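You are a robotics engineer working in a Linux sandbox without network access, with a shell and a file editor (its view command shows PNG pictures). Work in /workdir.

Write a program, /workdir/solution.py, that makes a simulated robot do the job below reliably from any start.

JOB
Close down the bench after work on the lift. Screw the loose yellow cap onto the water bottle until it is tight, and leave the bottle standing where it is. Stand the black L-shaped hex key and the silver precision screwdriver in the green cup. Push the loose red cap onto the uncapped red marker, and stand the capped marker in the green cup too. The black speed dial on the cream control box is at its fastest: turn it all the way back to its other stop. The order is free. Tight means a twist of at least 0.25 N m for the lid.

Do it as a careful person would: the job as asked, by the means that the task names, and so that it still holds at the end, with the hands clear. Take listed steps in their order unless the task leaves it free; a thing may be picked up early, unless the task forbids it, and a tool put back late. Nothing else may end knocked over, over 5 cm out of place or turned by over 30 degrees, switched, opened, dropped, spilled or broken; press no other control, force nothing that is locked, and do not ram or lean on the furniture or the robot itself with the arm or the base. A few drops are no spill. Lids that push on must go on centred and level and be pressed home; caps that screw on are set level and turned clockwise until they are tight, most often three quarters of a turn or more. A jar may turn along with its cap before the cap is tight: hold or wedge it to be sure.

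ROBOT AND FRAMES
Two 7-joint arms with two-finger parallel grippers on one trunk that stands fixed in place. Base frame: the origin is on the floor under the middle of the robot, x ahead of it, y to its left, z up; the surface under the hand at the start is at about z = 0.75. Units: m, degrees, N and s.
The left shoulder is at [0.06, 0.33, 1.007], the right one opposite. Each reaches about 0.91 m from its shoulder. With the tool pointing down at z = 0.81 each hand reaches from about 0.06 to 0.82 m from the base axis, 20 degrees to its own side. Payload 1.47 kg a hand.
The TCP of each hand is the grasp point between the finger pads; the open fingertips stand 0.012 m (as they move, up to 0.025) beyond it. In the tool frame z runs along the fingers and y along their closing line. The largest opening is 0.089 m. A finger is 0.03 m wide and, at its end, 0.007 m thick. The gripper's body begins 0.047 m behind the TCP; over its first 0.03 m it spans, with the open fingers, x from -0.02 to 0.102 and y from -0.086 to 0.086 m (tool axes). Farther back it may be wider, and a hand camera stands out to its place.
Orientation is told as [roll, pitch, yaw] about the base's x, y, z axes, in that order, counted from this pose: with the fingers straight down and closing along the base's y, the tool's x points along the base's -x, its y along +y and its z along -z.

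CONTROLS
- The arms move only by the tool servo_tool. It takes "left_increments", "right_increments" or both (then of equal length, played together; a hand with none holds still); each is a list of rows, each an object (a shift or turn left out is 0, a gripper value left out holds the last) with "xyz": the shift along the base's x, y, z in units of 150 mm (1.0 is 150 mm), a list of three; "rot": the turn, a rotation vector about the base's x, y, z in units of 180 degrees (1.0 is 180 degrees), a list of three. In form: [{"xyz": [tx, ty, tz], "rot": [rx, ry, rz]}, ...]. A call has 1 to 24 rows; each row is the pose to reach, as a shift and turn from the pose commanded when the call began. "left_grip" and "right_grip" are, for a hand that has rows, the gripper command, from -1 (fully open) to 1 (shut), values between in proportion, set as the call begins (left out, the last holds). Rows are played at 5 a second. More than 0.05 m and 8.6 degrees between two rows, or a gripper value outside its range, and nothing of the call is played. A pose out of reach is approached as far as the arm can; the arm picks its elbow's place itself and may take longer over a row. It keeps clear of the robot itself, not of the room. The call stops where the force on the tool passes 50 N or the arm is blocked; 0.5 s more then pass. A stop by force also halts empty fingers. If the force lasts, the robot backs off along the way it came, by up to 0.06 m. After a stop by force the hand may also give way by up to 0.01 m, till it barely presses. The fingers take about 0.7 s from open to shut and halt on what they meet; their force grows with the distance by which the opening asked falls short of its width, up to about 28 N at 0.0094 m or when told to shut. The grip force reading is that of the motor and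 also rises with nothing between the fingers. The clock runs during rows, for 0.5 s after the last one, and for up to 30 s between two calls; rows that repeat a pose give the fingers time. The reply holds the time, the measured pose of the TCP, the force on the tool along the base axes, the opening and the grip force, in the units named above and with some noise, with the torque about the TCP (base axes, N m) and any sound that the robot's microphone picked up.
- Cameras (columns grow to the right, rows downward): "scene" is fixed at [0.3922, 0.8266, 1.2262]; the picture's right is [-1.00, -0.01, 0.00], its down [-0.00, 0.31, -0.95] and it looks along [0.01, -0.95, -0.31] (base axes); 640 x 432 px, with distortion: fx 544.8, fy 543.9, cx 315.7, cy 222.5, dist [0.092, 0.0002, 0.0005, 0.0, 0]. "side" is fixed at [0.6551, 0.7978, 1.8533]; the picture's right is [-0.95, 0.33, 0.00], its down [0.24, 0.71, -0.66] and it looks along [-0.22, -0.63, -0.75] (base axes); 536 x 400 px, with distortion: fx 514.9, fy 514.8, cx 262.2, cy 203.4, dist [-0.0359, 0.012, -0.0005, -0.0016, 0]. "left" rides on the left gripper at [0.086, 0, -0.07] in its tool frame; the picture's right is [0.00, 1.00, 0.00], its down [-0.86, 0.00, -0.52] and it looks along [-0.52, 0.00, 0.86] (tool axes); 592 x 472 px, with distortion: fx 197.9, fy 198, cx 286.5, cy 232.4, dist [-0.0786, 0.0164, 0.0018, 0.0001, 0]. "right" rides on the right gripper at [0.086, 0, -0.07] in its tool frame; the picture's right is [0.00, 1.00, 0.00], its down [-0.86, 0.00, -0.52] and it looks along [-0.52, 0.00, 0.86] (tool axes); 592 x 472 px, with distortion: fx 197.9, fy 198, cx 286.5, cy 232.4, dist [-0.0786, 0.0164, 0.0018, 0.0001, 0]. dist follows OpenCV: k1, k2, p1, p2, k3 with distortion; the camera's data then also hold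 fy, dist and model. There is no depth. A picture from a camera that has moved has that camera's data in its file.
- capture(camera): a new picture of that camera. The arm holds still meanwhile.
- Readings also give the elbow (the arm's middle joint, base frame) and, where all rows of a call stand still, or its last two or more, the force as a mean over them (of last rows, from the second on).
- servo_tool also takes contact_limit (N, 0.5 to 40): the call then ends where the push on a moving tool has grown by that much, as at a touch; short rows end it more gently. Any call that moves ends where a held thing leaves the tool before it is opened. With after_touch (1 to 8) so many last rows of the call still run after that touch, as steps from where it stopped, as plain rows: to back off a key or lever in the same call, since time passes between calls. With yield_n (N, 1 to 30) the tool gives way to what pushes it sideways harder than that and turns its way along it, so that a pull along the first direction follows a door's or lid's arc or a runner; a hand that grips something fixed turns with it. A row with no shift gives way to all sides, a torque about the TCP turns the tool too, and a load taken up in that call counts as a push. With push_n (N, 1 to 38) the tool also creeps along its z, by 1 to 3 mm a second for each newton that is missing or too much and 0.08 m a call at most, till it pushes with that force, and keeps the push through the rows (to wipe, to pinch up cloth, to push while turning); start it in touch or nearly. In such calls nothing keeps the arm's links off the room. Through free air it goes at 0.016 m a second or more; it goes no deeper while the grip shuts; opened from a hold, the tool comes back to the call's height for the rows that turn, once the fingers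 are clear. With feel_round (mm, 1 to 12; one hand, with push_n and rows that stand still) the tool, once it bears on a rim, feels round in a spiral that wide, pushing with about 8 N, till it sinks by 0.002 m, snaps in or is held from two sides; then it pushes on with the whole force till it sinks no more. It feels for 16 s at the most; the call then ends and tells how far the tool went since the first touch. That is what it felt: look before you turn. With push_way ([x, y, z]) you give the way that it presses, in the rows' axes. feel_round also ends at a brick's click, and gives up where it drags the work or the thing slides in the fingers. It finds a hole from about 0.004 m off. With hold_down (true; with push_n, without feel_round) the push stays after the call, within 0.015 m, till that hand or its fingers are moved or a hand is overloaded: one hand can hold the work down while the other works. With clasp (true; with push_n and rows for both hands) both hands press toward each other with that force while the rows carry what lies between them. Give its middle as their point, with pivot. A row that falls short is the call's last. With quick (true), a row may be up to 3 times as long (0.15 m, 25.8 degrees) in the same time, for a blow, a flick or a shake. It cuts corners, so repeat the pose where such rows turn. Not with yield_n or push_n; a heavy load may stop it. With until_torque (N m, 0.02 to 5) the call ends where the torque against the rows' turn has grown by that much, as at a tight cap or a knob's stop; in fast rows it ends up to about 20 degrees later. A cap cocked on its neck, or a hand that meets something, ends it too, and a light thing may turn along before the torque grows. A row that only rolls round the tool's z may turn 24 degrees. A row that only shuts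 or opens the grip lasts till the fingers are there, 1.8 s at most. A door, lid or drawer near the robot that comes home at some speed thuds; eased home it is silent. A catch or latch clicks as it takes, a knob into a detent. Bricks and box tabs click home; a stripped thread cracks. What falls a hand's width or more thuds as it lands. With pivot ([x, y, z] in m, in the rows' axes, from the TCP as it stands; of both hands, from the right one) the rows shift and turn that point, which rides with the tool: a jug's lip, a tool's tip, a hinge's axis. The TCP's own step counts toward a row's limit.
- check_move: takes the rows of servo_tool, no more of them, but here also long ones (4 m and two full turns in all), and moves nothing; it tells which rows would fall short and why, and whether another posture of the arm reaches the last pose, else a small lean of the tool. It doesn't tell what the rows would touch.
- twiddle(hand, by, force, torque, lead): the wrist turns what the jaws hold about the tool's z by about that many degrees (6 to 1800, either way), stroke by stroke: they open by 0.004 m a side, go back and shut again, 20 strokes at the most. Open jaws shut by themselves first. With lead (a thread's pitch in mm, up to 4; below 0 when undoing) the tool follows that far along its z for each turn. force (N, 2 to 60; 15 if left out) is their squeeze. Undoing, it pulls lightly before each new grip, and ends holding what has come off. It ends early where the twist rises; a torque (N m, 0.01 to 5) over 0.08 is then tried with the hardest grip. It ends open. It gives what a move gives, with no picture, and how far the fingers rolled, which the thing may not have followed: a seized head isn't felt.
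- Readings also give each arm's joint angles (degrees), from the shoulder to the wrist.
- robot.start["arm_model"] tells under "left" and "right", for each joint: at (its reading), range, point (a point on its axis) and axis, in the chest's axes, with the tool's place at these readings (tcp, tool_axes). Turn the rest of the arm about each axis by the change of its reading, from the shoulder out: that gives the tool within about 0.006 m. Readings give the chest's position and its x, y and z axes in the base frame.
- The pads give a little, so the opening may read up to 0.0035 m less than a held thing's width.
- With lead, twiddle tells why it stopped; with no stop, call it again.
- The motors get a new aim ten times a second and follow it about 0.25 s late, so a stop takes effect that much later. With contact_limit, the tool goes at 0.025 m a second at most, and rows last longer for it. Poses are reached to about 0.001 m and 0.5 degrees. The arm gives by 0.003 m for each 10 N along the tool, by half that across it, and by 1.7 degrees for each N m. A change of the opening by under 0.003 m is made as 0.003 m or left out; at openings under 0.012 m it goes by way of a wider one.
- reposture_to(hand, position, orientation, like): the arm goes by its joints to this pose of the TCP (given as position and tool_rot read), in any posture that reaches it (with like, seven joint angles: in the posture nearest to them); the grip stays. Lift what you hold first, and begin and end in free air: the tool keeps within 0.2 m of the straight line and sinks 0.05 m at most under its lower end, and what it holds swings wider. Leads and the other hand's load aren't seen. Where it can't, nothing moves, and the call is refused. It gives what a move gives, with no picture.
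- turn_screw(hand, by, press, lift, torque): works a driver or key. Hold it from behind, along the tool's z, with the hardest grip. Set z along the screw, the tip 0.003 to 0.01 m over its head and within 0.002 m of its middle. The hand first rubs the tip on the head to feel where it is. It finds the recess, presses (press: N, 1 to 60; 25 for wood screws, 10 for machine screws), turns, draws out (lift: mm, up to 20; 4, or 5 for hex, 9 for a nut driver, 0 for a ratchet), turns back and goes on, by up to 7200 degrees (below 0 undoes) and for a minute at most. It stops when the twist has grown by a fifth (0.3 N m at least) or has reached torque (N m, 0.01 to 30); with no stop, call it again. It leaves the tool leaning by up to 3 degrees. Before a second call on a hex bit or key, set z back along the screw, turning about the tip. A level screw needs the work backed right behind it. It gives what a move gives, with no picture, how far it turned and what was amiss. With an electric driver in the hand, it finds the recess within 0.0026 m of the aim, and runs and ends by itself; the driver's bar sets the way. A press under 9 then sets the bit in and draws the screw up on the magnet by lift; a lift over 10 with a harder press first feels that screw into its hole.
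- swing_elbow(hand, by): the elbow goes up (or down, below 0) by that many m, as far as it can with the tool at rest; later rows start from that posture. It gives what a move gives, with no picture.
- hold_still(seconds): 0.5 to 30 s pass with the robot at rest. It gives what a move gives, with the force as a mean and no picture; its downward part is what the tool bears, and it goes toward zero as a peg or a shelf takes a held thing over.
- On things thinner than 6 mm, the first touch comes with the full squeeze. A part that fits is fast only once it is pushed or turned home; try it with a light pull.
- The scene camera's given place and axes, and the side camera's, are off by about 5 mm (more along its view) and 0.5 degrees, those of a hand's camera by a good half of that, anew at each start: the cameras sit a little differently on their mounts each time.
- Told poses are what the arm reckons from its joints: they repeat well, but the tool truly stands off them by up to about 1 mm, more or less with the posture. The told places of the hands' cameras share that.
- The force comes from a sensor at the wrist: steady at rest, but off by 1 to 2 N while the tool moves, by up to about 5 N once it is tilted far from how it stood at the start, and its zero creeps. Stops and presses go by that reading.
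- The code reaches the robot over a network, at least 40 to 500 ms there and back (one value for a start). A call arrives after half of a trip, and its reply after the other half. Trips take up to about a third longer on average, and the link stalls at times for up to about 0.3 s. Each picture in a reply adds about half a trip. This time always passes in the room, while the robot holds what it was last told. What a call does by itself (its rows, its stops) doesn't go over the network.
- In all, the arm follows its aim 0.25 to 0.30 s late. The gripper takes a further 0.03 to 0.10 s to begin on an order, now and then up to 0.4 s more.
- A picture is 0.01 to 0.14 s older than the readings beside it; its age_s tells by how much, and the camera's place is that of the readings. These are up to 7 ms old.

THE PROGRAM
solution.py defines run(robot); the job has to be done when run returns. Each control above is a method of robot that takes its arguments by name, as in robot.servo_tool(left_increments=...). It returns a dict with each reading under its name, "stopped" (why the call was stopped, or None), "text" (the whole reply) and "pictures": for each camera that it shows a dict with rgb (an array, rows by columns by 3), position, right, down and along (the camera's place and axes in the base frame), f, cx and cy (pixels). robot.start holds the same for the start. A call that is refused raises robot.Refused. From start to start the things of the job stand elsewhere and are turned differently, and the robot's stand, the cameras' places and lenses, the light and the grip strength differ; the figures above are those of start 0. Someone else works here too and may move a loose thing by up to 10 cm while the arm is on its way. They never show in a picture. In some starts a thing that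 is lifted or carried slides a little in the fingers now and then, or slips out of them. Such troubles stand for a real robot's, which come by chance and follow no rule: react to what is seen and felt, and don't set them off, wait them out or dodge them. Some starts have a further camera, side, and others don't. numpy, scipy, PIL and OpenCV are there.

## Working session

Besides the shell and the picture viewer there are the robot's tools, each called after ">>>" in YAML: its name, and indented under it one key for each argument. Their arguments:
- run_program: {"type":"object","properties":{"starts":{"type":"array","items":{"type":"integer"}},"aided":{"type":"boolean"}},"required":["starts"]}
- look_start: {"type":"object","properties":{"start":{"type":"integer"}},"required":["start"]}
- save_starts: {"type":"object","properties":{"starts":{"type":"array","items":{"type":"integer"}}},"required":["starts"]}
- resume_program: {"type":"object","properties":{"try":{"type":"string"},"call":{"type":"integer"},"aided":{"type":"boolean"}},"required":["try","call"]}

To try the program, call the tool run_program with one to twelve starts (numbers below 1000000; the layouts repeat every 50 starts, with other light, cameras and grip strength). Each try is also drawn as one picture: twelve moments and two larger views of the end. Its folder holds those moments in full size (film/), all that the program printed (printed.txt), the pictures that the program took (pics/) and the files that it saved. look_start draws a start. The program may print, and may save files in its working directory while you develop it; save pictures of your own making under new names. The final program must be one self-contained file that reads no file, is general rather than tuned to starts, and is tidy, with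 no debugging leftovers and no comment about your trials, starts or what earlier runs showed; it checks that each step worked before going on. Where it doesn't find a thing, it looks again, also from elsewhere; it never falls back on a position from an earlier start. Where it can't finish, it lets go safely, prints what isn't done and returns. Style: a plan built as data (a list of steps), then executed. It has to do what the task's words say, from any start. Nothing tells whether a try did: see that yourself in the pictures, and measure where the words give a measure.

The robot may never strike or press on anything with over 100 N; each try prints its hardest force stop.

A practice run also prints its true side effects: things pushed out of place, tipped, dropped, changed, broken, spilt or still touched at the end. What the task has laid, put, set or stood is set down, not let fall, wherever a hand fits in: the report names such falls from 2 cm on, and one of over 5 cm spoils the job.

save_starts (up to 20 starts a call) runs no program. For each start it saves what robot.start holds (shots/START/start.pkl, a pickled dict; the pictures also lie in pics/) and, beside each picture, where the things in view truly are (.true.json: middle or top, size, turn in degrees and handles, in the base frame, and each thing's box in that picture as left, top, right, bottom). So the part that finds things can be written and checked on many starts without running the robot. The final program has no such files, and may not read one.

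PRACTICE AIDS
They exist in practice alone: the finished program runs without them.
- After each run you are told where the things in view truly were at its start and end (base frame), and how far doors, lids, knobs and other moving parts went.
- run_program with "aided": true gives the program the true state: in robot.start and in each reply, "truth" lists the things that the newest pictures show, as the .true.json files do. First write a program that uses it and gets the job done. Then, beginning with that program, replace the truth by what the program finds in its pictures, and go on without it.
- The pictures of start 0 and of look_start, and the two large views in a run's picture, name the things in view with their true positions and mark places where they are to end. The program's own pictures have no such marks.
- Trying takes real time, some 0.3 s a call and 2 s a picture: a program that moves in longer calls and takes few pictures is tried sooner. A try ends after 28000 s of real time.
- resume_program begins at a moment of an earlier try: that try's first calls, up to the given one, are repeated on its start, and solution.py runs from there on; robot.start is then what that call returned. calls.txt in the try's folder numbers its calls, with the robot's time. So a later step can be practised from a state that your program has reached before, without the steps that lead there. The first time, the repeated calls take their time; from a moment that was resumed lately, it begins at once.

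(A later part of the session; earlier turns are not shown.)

```bash
cd /workdir; cat src/g_job.py
```

```text
# ---------------------------------------------------------------- the job

SNUG, TIGHT, TIGHTEN_TO = 0.2, 0.3, 0.4     # N m on the lid
LEAST_TURN = 100.0                          # a lid that binds within fewer degrees is cocked
GIVE = 0.035                                # by which arms and grips may yield while the cap is pressed home
OVERHANG = 0.095                            # nearer to the cup's axis, what leans out of it is in a hand's way


def inside_cup(spheres):
    """By how much the spheres, in the cup's frame, keep inside its wall where they are below its rim."""
    height = spheres[..., 2] / CUP_HEIGHT
    room = CUP_FOOT - 0.001 + (CUP_RIM - CUP_FOOT) * height - np.linalg.norm(spheres[..., :2], axis=-1)
    return np.where(height < 1, room - spheres[..., 3], 1.0).min(-1)


def from_cup_wall(spheres):
    height = np.minimum(spheres[..., 2], CUP_HEIGHT)
    beside = CUP_FOOT + (CUP_RIM - CUP_FOOT) * height / CUP_HEIGHT - np.linalg.norm(spheres[..., :2], axis=-1)
    return (np.hypot(beside, spheres[..., 2] - height) - spheres[..., 3]).min(-1)


def standing_in_cup(shape, upward, feet, tops, spins):
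    """Poses, in the cup's frame, of a thing that stands on its floor at feet and points to tops at its rim's height."""
    foot = shape.outline[:, 2].max() if upward < 0 else 0.0
    T = frame(feet, upward * (tops + CUP_HEIGHT * Z - feet), X) @ turn(Z, spins) @ pose(-foot * Z)
    return shifted(T, Z * (CUP_FLOOR - apply(T, shape.outline[::3])[..., 2].min(-1, keepdims=True)))


def way_out(name, spots):
    """The shift per metre of rise that draws a thing out of the cup; a round one goes along its axis, off the rim."""
    slopes = spots[..., :3, 2] / spots[..., 2:3, 2]
    at_rim = (spots[..., :3, 3] + slopes * (CUP_HEIGHT - spots[..., 2:3, 3])) * (1, 1, 0)
    too_far = np.maximum(np.linalg.norm(at_rim, axis=-1, keepdims=True) - (CUP_RIM - PEN_RADIUS - 0.009), 0.0)
    return slopes - unit(at_rim) * too_far / CUP_HEIGHT if SHAPES[name].round else Z


class Job(Handler):
    """The steps of the job. Each can be begun again after a Trouble."""

    def __init__(self, robot):
        super().__init__(robot)
        self.holder, self.tried_holders, self.lid_turn, self.dial, self.snags = None, [], 0.0, -DIAL_SWING, []

    # ---- the bottle

    def over_neck(self, sides):
        """Upright tool poses with the fingers round the lid as it sits on the bottle."""
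        height = LID_LOOSE + 0.0045 + fingertip(WIDTHS["lid"])
        return tool(self.things["bottle"][:3, 3] + height * Z, sides)

    def bottle_holds(self, hand, *leave_out):
        """Tool poses that hold the bottle from various sides with the neck in view, and their merits, best first."""
        sides, lean, height = self.random.uniform((0, 85, 0.118), (10, 91, 0.125), (36 * 12, 3)).T
        sides = sides + np.repeat(np.arange(0.0, 360.0, 10.0), 12)
        poses = tool(self.things["bottle"][:3, 3] + height[:, None] * Z, sides, lean) @ pose(-0.007 * Z)
        space, turner = self.space(hand, leave_out, FULL_OPEN, loaded=False), self.rig.arms[OTHER[hand]]
        befores = poses @ pose(-0.075 * Z)
        merits = space.merits(poses) + 0.5 * space.merits(befores) + 0.2 * space.merits(shifted(befores, 0.1 * Z))
        best = 12 * np.arange(36) + merits.reshape(36, 12).argmax(1)
        poses, merits = poses[best], merits[best]
        turning = self.over_neck(np.arange(-180.0, 180.0, 30.0))
        postures, comfort = turner.solve(turning)
        turning_arm = np.concatenate([turner.link_spheres(postures)[comfort.argmax()],
                                      moved_spheres(turning, gripper_spheres(0.04)[:7]).reshape(-1, 4)])
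        links = space.arm.link_spheres(space.arm.solve(poses)[0])
        room, from_base = least_gap(links, turning_arm), least_gap(links, np.r_[turner.shoulder, 0.0][None])
        merits += 15 * np.minimum(room, 0.1) + 10 * np.minimum(from_base, 0.3) + 3 * min(comfort.max(), 0.35)
        best = best_first(np.where((room > 0.02) & (comfort.max() > 0), merits, -np.inf), 8)
        return poses[best], merits[best]

    def hold_bottle(self, hand):
        for _ in range(4):
            last = self.locate("bottle")
            self.make_way(OTHER[hand], last[:3, 3])
            holds = self.bottle_holds(hand)[0]
            befores = holds @ pose(-0.075 * Z)
            k = self.go(hand, shifted(befores, 0.1 * Z), FULL_OPEN, lambda k: np.array([befores[k], holds[k]]))
            if k is None:
                break
            for goal in (befores[k], holds[k]):
                views = [self.look(hand)]
                self.notice_changes(views, "bottle")
                T = self.refit_bottle(views)
                if T is None or apart("bottle", last, T) > 0.015:
                    break
                if self.line(hand, shifted(goal, (T - last)[:3, 3]), step=0.005, contact_limit=4.0):
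                    self.line(hand, befores[k], step=0.02)
                    break
            else:
                self.holder = hand
                self.fingers(hand, 2 * BOTTLE_RADIUS + 0.006)
                self.fingers(hand, 0.0)
                if abs(self.rig.opening(hand) - 2 * BOTTLE_RADIUS) < 0.008:
                    return
                self.free_bottle()
        raise Trouble("found no way to hold the bottle")

    def refit_bottle(self, views):
        """Finds the bottle by its neck where that is near and plain to see, else, if it stands free, by all of it."""
        neck, cleared = SHAPES["neck"], self.without_others(views, "bottle")
        T = refine(neck, self.things["bottle"], cleared, (0.003 * X, 0.003 * Y, 0.001 * Z))
        if match_of(neck, T, cleared) > neck.least_match:
            self.things["bottle"] = shifted(T, (TABLE - T[2, 3]) * Z)
        elif not self.holder:
            return self.refit("bottle", views)
        return self.things["bottle"]

    def free_bottle(self):
        if self.holder:
            hand, self.holder = self.holder, None
            self.fingers(hand, FULL_OPEN)
            self.line(hand, self.rig.pose(hand) @ pose(-0.075 * Z), step=0.02)

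    def seats(self, grip, rise):
        """Tool poses that have the lid level over the neck, turned every way."""
        return (shifted(self.things["bottle"], (BOTTLE_HEIGHT + rise) * Z) @ turn(Z, np.arange(0.0, 360.0, 5.0))
                @ np.linalg.inv(grip))

    def without_ring(self, views):
        return [view.hiding(alike=pieces_of("neck", self.things["bottle"])[:1]) for view in views]

    def look_at_lid(self, hand, and_neck=False):
        views = [self.look(hand), self.look(self.holder)]
        if and_neck:
            self.refit_bottle(views)
        if patches_of(SHAPES["lid"], self.carried(hand), self.without_others(views[1:], "lid", "bottle"), 0.9):
            self.refit_load(hand, [view.unglared("yellow") for view in self.without_ring(views)], "bottle")
        return self.carried(hand)

    def sits_well(self, lid):
        offset = lid[:3, 3] - self.things["bottle"][:3, 3]
        return np.linalg.norm(offset[:2]) < 0.006 and offset[2] < LID_LOOSE + 0.0025 and lid[2, 2] > 0.993

    def sink_lid(self, hand, reach):
        """Aims the lid at the neck and lowers it, feeling round so many mm if it stands up; True if it sits well."""
        for looks in range(3):
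            lid = self.look_at_lid(hand, and_neck=looks == 0)
            level = frame(self.things["bottle"][:3, 3] + (BOTTLE_HEIGHT + 0.003) * Z, Z, lid[:3, 0])
            self.line(hand, level @ np.linalg.inv(self.held[hand][1]), step=0.004, contact_limit=3.0)
            if apart("lid", lid, level) < 0.002:
                break
        self.shift(hand, -0.014 * Z, step=0.0012, contact_limit=3.0)
        if not self.sits_well(self.carried(hand)):
            self.press(hand, -Z, 8.0, feel_round=reach)
        return self.sits_well(self.look_at_lid(hand))

    def seat_lid(self, hand):
        """Sets the held lid level on the neck, turned so that the holder sees it past the fingers, and lets go."""
        seats = self.seats(self.held[hand][1], 0.016)
        across = abs(seats[:, :3, 0] @ self.rig.pose(self.holder)[:3, 1])
        best = best_first(self.space(hand).merits(seats) - 4 * abs(across - 0.5), 24)[::3]
        there = self.go(hand, seats[best], onward=lambda k: shifted(seats[best[k]], -0.026 * Z)[None]) is not None
        for reach in (4.0, 5.0, 7.0) if there else ():
            if self.sink_lid(hand, reach):
                self.things["lid"] = self.carried(hand)
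                return self.leave_lid(hand)
            self.shift(hand, 0.02 * Z, step=0.004)
        self.free_bottle()
        self.set_down(hand)
        raise Trouble("could not set the lid on the neck")

    def leave_lid(self, hand):
        self.release(hand)
        self.shift(hand, 0.025 * Z)

    def lid_on_neck(self):
        """The lid's pose if the hands see it on the neck, else None."""
        shape, seat = SHAPES["lid in hand"], shifted(self.things["bottle"], LID_LOOSE * Z)
        self.things["lid"] = seat
        views = self.without_ring(self.without_others([self.look(hand) for hand in HANDS], "lid", "bottle"))
        sight = unit(self.rig.pose(self.holder)[:3, 2] * (1, 1, 0))
        self.things["lid"] = refine(shape, seat, views, (0.002 * X, 0.002 * Y, 0.002 * Z), [0.08 * sight])
        if match_of(shape, self.things["lid"], views) < shape.least_match:
            self.fallen["lid"] = self.things.pop("lid")[:3, 3]
        return self.things.get("lid")

    def grip_lid(self, hand):
        """Shuts the upright fingers on the lid, with the wrist wound back; gives the twist that is read with none."""
        arm, starts = self.rig.arms[hand], self.over_neck(np.arange(-180.0, 180.0, 5.0))
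        postures, comfort = arm.solve(starts)
        best = best_first(np.where(comfort > 0.1, -arm.roll * postures[:, 6], -np.inf), 30)[::3]
        k = self.go(hand, shifted(starts[best], 0.025 * Z), WIDTHS["lid"] + 0.012,
                    lambda k: starts[best[k]] @ turn(Z, np.arange(0.0, 130.0, 15.0)))
        if k is None or self.line(hand, starts[best[k]], step=0.005, contact_limit=4.0):
            raise Trouble("found no way to grip the lid on the bottle")
        at_rest = self.rig.moment(hand)[2]
        self.fingers(hand, 0.0)
        if abs(self.rig.opening(hand) - WIDTHS["lid"]) > 0.003:
            raise Trouble("the fingers missed the lid on the bottle")
        return at_rest

    def twist_lid(self, hand, angles, **options):
        T = self.rig.pose(hand)
        stopped = self.play(hand, turned(T, T[:3, 3], Z, -np.asarray(angles)), **options)
        self.lid_turn -= np.degrees(difference(T, self.rig.pose(hand))[1][2])
        return stopped

    def turn_lid(self, hand, at_rest):
        """Turns the gripped lid clockwise as far as the wrist goes; True if it took the torque before that.

        A stop by torque lets the hand spring back, so the last degrees go in steps, each with the twist read.
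        """
        def room():
            return 168 - self.rig.arms[hand].roll * np.degrees(self.rig.joints(hand)[6])

        for _ in range(3):
            if room() < 24:
                return False
            if self.twist_lid(hand, np.arange(8.0, min(161.0, room() - 4), 8.0), push_n=6.0, until_torque=SNUG):
                break
        twists = [0.0]
        while twists[-1] < TIGHTEN_TO and len(twists) < 20 and room() > 0:
            self.twist_lid(hand, [2.0] * 3)
            twists.append(self.rig.moment(hand)[2] - at_rest)
        return twists[-1] >= TIGHT

    def lift_lid(self, hand):
        """Turns a gripped lid that does not sit well back, and takes it off unless its thread holds it."""
        if 0 < self.lid_turn < LEAST_TURN:
            self.twist_lid(hand, -np.arange(8.0, self.lid_turn + 16, 8.0))
        T = self.rig.pose(hand)
        if self.shift(hand, 0.014 * Z, step=0.001, contact_limit=8.0):
            self.line(hand, T, step=0.002)
            return self.leave_lid(hand)
        self.held[hand], self.lid_turn = ("lid", centred(np.linalg.inv(T) @ self.things.pop("lid"))), 0.0
        self.shift(hand, 0.015 * Z)

    def screw_lid(self, hand):
        """Seats the lid if need be and turns it, stroke by stroke, until it is tight."""
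        for _ in range(6):
            if self.carrier("lid"):
                self.seat_lid(hand)
            if self.lid_on_neck() is None:
                raise Trouble("the lid is not on the neck")
            well = self.lid_turn > LEAST_TURN or self.sits_well(self.things["lid"])
            at_rest = self.grip_lid(hand)
            well &= self.rig.opening(hand) < WIDTHS["lid"] + 0.001      # a cocked lid holds the fingers wider
            tight = well and self.turn_lid(hand, at_rest)
            if not well or (tight and self.lid_turn < LEAST_TURN) or (not tight and self.lid_turn > 800):
                self.lift_lid(hand)
                continue
            self.leave_lid(hand)
            if tight:
                return
        raise Trouble("the lid does not get tight")

    def close_bottle(self):
        self.locate("bottle")
        merits = {hand: self.bottle_holds(hand, "lid", OTHER[hand])[1].max(initial=-np.inf) + 0.7 * SIDE[hand]
                  - 2.0 * (hand in self.held) - 1.5 * self.tried_holders.count(hand) for hand in HANDS}
        holder = max(HANDS, key=merits.get)
        hand = OTHER[holder]
        self.tried_holders.append(holder)
        if holder in self.held:
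            self.set_down(holder)
        if "lid" in self.missing():
            self.survey()
        if "lid" in self.things and self.things["lid"][2, 3] < TABLE + 0.1:
            space = self.space(hand, ["lid", holder], WIDTHS["lid"])
            self.take("lid", [hand], lambda _, grip: 0.3 * space.merits(self.seats(grip, 0.0)).max())
        self.hold_bottle(holder)
        self.screw_lid(hand)
        self.join("bottle", "lid", "closed bottle")
        self.free_bottle()

    # ---- the dial

    def dial_strokes(self, hand, count=500):
        """Paths along which the fingers, astride the dial's bar, turn it past its slow stop; the best first."""
        box, random = self.things["box"], self.random
        lean, back = random.uniform(-15, 52, count), random.choice((0.0, 180.0), count, p=(0.8, 0.2))
        first, last = random.uniform(-22, 22, (2, count)) * random.choice((0.0, 0.5, 1.0), count)
        part, rolls = np.linspace(0, 1, 22)[:, None], np.maximum(abs(first), abs(last))
        sides = bearing(box[:3, 0]) + self.dial + part * (DIAL_SWING + 13 - self.dial) + back
        paths = np.swapaxes(straddle(at(box, (0, 0, DIAL_TOP - 0.005)), sides, lean, first + part * (last - first),
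                                     0.018, TABLE + DIAL_TOP - 0.0125), 0, 1)
        space = self.space(hand, [OTHER[hand]], 0.02)
        merits = -0.08 * rolls - 0.01 * abs(lean - 15) - back / 180
        for k, rise in ((0, 0.0), (7, 0.0), (14, 0.0), (-1, 0.0), (0, 0.04), (-1, 0.04)):
            usable = np.isfinite(merits)
< truncated lines 283-413 >
... key=lambda hand: ease["cap", hand] + ease["marker", OTHER[hand]] + 0.3 * (hand == nearer))
        for name, hand in sorted((("marker", OTHER[cap_hand]), ("cap", cap_hand)), key=ease.get):
            if not self.carrier(name):
                self.take(name, [hand])
        return OTHER[cap_hand], cap_hand

    def cap_marker(self):
        marker_hand, cap_hand = self.take_marker_and_cap()
        markers, caps, axes = self.meetings(marker_hand, cap_hand)
        if len(markers):
            self.make_way(cap_hand, markers[0, :3, 3])
        k = self.go(marker_hand, markers)
        if k is None or self.go(cap_hand, shifted(caps[[k]], 0.06 * axes[k]), onward=lambda _: caps[[k]]) is None:
            raise Trouble("found no way to bring cap and marker together")
        for tries in range(4):
            self.aim_cap(marker_hand, cap_hand)
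            if self.push_cap(marker_hand, cap_hand, feel=tries > 0):
                return self.keep_capped_marker(marker_hand, cap_hand)
            back = 0.042 - self.cap_gap(marker_hand, cap_hand)
            self.shift(cap_hand, back * self.carried(marker_hand)[:3, 2], step=0.01)
        raise Trouble("the cap does not go home")

    def keep_capped_marker(self, marker_hand, cap_hand):
        """Lets go with the hand whose grip is in doubt, else with the one that has the worse way to the cup."""
        views = [self.look(marker_hand), self.look(cap_hand)]
        seen = {hand: self.refit_load(hand, views) > 0.35 for hand in (marker_hand, cap_hand)}
        grips = {marker_hand: self.held[marker_hand][1], cap_hand: self.held[cap_hand][1] @ pose(-BARREL_END * Z)}
        merits = {hand: self.cup_merit("capped marker", hand, grips[hand]) for hand in HANDS if "cup" in self.things}
        keeper = max(HANDS, key=lambda hand: (seen[hand], max(merits.get(hand, 0.0), -10.0) + (hand == cap_hand)))
        self.join("marker", "cap", "capped marker")
        self.held = {keeper: ("capped marker", grips[keeper])}
        self.release(OTHER[keeper], 0.02)
        self.line(OTHER[keeper], self.rig.pose(OTHER[keeper]) @ pose(-0.06 * Z), step=0.02)

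    # ---- the cup

    def clear_round_cup(self):
        """Moves marker and cap away from where the screwdriver may come to lean over them."""
        self.let_go()
        for name in ("marker", "cap") if "cap" in self.loose else ():
            if np.linalg.norm((at(self.locate(name), 0.03 * Z) - self.locate("cup")[:3, 3])[:2]) < OVERHANG:
                self.move_aside(name, HANDS)

    def cup_spots(self, name, grip, short):
        """Poses, in the cup's frame, in which the thing leans toward the wall and the hand keeps clear of it."""
        shape, hand, count = SHAPES[name], gripper_spheres(WIDTHS[name] + 0.01), 4000
        upward = 1.0 if np.linalg.inv(grip)[2, 3] > shape.middle[2] else -1.0
        fall, foot, spin, *sides = self.random.uniform((0.004, 0, 0, 0, 0), (0.025, 1, 360, 360, 360), (count, 5)).T
        feet = heading(sides[0]) * 0.02 * np.sqrt(foot)[:, None]
        tops = heading(sides[1]) * (CUP_RIM - WIDTHS[name] / 2 - fall)[:, None]
        spots = shifted(standing_in_cup(shape, upward, feet, tops, spin), short * Z)
        tilt = np.degrees(np.arccos(abs(spots[:, 2, 2])))
        room = inside_cup(moved_spheres(spots, shape.spheres[::2]))
        fits = np.flatnonzero((tilt > 4) & (tilt < 22) & (room > 0.003))
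        tools = spots[fits] @ np.linalg.inv(grip)
        gaps, liking = from_cup_wall(moved_spheres(tools, hand)), (np.sqrt(foot) - 0.03 * tilt - 50 * fall)[fits]
        merits = liking + 150 * np.minimum(gaps, 0.012) + 60 * np.minimum(room[fits], 0.007) - tools[:, 2, 2]
        best = best_first(np.where(gaps > 0.004, merits + self.random.random(len(gaps)), -np.inf), 40)
        spots = turn(Z, self.random.uniform(0, 15, (len(best), 1)) + np.arange(0, 360, 15)) @ spots[fits[best], None]
        spots, merits = spots.reshape(-1, 4, 4), np.repeat(liking[best], 24) - 150 * short
        way = [moved_spheres(shifted(spots, rise * way_out(name, spots)), shape.spheres[::2])
               for rise in np.arange(0, 0.16, 0.02)]
        for inside in self.snags + [moved_spheres(T, SHAPES[other].spheres[::2]) for other, T in self.in_cup.items()]:
            gaps = np.min([least_gap(spheres, inside[inside[:, 2] > 0.012]) for spheres in way], 0)
            merits += 150 * np.minimum(gaps, 0.008) - 2 * (gaps < 0.001)
        return spots, merits

    def cup_goals(self, name, hand, grip):
        """Tool poses that stand the thing in the cup, or as nearly as the hand fits in, and the merit of each."""
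        cup = self.locate("cup")
        own = ["marker", "cap", name] if name == "capped marker" else [name]
        space = self.space(hand, own + [OTHER[hand]], WIDTHS[name] + 0.01, loaded=False, doubt=0.0)
        for short in (0.0, 0.01, 0.035)[:2 + any(WIDTHS[other] > WIDTHS[name] for other in self.in_cup)]:
            spots, merits = self.cup_spots(name, grip, short)
            goals = cup @ spots @ np.linalg.inv(grip)
            merits += space.merits(goals)
            usable = np.isfinite(merits)
            merits[usable] += 0.3 * space.merits(self.drawn_out(name, goals[usable], grip, self.cup_lift()))
            if np.isfinite(merits).any():
                break
        return goals, merits

    def cup_merit(self, name, hand, grip):
        return self.cup_goals(name, hand, grip)[1].max(initial=-np.inf)

    def cup_lift(self):
        """From how far above its place a thing is lowered."""
        tops = [apply(T, SHAPES[name].outline)[:, 2].max() for name, T in self.in_cup.items()]
        return 0.018 + max([CUP_HEIGHT] + tops)

    def drawn_out(self, name, tools, grip, rise):
        return shifted(tools, rise * way_out(name, np.linalg.inv(self.things["cup"]) @ tools @ grip))

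    def aim_over_cup(self, hand):
        """Brings the load over the cup and looks at both, from the side too; gives the pose that stands it, or None."""
        name, lift = self.held[hand][0], self.cup_lift()
        for _ in range(4):
            goals, merits = self.cup_goals(name, hand, self.held[hand][1])
            goals = goals[best_first(merits, 18)[::3]]
            hovers = self.drawn_out(name, goals, self.held[hand][1], lift)
            self.make_way(OTHER[hand], self.things["cup"][:3, 3])
            k = self.go(hand, hovers, onward=lambda k: between(hovers[k], goals[k]))
            if k is None:
                return None
            spot = np.linalg.inv(self.things["cup"]) @ goals[k] @ self.held[hand][1]
            views = [self.look(hand)]
            self.notice_changes(views, "cup")
            if OTHER[hand] not in self.held:
                view = self.watch(OTHER[hand], at(self.carried(hand), SHAPES[name].middle), (25, 60), (0.14, 0.28),
                                  lambda sights: 2.5 * abs(sights @ goals[k, :3, 1]))
                views += [view] if view else []
            self.refit_load(hand, views, "cup")
            if self.refit("cup", views) is not None:
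                goal = self.things["cup"] @ spot @ np.linalg.inv(self.held[hand][1])
                space = self.space(hand, opening=WIDTHS[name] + 0.01, loaded=False, doubt=0.0)
                hover = self.drawn_out(name, goal, self.held[hand][1], lift)
                path = np.array([*between(self.rig.pose(hand), hover, 0.02), *between(hover, goal, 0.02)])
                if (space.hand_gaps(goal) > 0.002 and np.linalg.norm((goal - goals[k])[:3, 3]) < 0.02
                        and self.can_follow(hand, space, path)):
                    self.line(hand, hover, step=0.02)
                    return goal
        raise Trouble("could not take aim at the cup")

    def fell_into_cup(self, name):
        """Whether a thing that fell near the cup is seen in it."""
        return (name in self.fallen and np.linalg.norm((self.fallen[name] - self.locate("cup")[:3, 3])[:2]) < 0.15
                and name in self.look_into_cup("left", name))

    def stand_in_cup(self, name):
        if name in self.missing():
            self.survey()
            if name in self.missing() and self.fell_into_cup(name):
                return
        for _ in range(4):
            hand = self.carrier(name) or self.take(name, HANDS, lambda hand, grip: self.cup_merit(name, hand, grip))
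            goal = self.aim_over_cup(hand)
            if goal is None:
                self.set_down(hand)
                continue
            hover, cup = self.rig.pose(hand), self.things["cup"]
            nearly = self.drawn_out(name, goal, self.held[hand][1], 0.015)
            if not self.line(hand, nearly, step=0.005, contact_limit=3.0):
                self.line(hand, shifted(goal, -0.004 * Z), step=0.0015, contact_limit=2.0)
            spot = np.linalg.inv(cup) @ self.carried(hand)
            foot = min(moved_spheres(spot, SHAPES[name].spheres), key=lambda sphere: sphere[2])
            arrived = foot[2] - foot[3] < CUP_FLOOR + 0.016 or self.rig.pose(hand)[2, 3] < goal[2, 3] + 0.002
            if arrived and match_of(SHAPES["cup"], cup, self.without_others([self.look(hand)], "cup")) > 0.62:
                self.in_cup[name], self.snags = spot, []
                self.release(hand, 0.01)
                self.line(hand, hover, step=0.02)
                return self.check_in_cup(name, hand)
            self.snags += [] if arrived else [foot[None]]
            self.line(hand, hover, step=0.02)
        raise Trouble(f"the {name} does not go down into the cup")

    def find_in_cup(self, name, view, evidence, upward):
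        """The pose, in the cup's frame, upright or against the wall, that explains the most evidence; how surely."""
        shape, cup, last = SHAPES[name], self.things["cup"], self.in_cup.get(name)
        limits = np.array([CUP_FOOT, CUP_FOOT, CUP_RIM, CUP_RIM, 180.0])
        tried = self.random.uniform(-limits, limits, (30000, 5))
        tried[::20, 2:4] = tried[::20, :2]
        for spread in (0.2, 0.12, 0.07, 0.04, 0.02):
            feet, tops = (np.pad(tried[:, k:k + 2], ((0, 0), (0, 1))) for k in (0, 2))
            poses = standing_in_cup(shape, upward, feet, tops, tried[:, 4])
            spheres = moved_spheres(poses, shape.spheres[::2])
            leans = inside_cup(np.where(spheres[..., 2:3] > 0.05, spheres, 1.0)) < 0.005
            upright = (abs(poses[:, 2, 2]) > 0.998) & shape.round
            fits = np.flatnonzero((leans | upright) & (inside_cup(spheres) > -0.003))[:3000]
            gains, sizes = explained(shape, cup @ poses[fits], view, evidence[[int(name != "key"), 2]])
            moved = 0.0 if last is None else np.linalg.norm(
                spheres[fits] - moved_spheres(last, shape.spheres[::2]), axis=-1).mean(-1)
            best = np.argsort(2000 * np.minimum(moved, 0.015) - gains)[:12]
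            kept = tried[fits[best]]
            tried = np.concatenate([kept, self.random.normal(np.repeat(kept, 40, 0), spread * limits)])
        return gains[best[0]] / (sizes[best[0]] + 100), poses[fits[best[0]]]

    def look_into_cup(self, hand, *sought):
        """Finds how the things in the cup stand now, the thick ones first; gives the names of those that it sees."""
        mouth = at(self.locate("cup"), (0, 0, CUP_HEIGHT))
        self.make_way(OTHER[hand], mouth)
        view = self.watch(hand, mouth, (10, 35), (0.09, 0.16), lambda sights: -12 * sights[:, 2]) or self.look(hand)
        names, seen = sorted({*self.in_cup, *sought}, key=WIDTHS.get, reverse=True), []
        if self.refit("cup", [view]) is None:
            return seen
        evidence = cup_evidence(self.without_others([view], "cup", *names)[0], self.things["cup"])
        for name in names:
            upwards = [np.sign(self.in_cup[name][2, 2])] if name in self.in_cup else [1.0, -1.0]
            sureness, T = max((self.find_in_cup(name, view, evidence, upward) for upward in upwards),
                              key=lambda fit: fit[0])
            if sureness > (0.25 if name in self.in_cup else 0.35):
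                self.in_cup[name] = T
                seen.append(name)
                evidence *= 1 - cv2.dilate(view.cover(pieces_of(name, self.things["cup"] @ T)), np.ones((7, 7)))
        return seen

    def check_in_cup(self, name, hand):
        """Makes sure of a thing that was let go in the cup: it is seen in there, or else nowhere round the cup."""
        if name not in self.look_into_cup(hand):
            spot = self.in_cup.pop(name)
            self.survey()
            if name in self.things or "cup" not in self.things:
                raise Trouble(f"the {name} is not in the cup")
            self.in_cup[name] = spot

    # ---- between the steps

    def recover(self):
        """Opens the fingers that carry nothing and lets go of the bottle; frees both hands to look for a lost thing."""
        for hand in HANDS:
            if hand not in self.held and hand != self.holder and self.rig.opening(hand) < 0.04:
                self.release(hand)
        if self.holder and not self.carrier("lid"):
            self.lid_on_neck()
        self.free_bottle()
        if self.lost:
            self.let_go()

    def let_go(self):
        for hand in list(self.held):
            self.set_down(hand)

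    def withdraw(self):
        for hand in HANDS:
            self.park(hand)


@dataclass
class Step:
    title: str
    action: str
    arguments: tuple = ()
    after: str = ""


PLAN = [
    Step("screw the lid onto the bottle", "close_bottle"),
    Step("turn the speed dial to slow", "turn_dial"),
    Step("stand the hex key in the cup", "stand_in_cup", ("key",)),
    Step("make room round the cup", "clear_round_cup"),
    Step("stand the screwdriver in the cup", "stand_in_cup", ("screwdriver",)),
    Step("push the cap onto the marker", "cap_marker"),
    Step("stand the marker in the cup", "stand_in_cup", ("capped marker",), after="push the cap onto the marker"),
]
PASSES, ATTEMPTS = 3, 4     # through the plan, and at each step that is not done in a pass


def attempt(title, action, *arguments):
    try:
        action(*arguments)
        return True
    except Trouble as trouble:
        print(f"{title}: {trouble}")
    except (ArithmeticError, LookupError, TypeError, ValueError, cv2.error) as error:
        print(f"{title}: could not be worked out ({error!r})")
    return False


def run(robot):
    job, done = Job(robot), set()
    attempt("look over the bench", job.survey)
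    for step in PLAN * PASSES:
        if step.title in done or (step.after and step.after not in done):
            continue
        for _ in range(ATTEMPTS):
            if attempt(step.title, getattr(job, step.action), *step.arguments):
                done.add(step.title)
                break
            attempt("get free", job.recover)
        else:
            attempt("let go", job.let_go)
    attempt("withdraw", job.withdraw)
    for step in PLAN:
        print(("done: " if step.title in done else "NOT done: ") + step.title)
```

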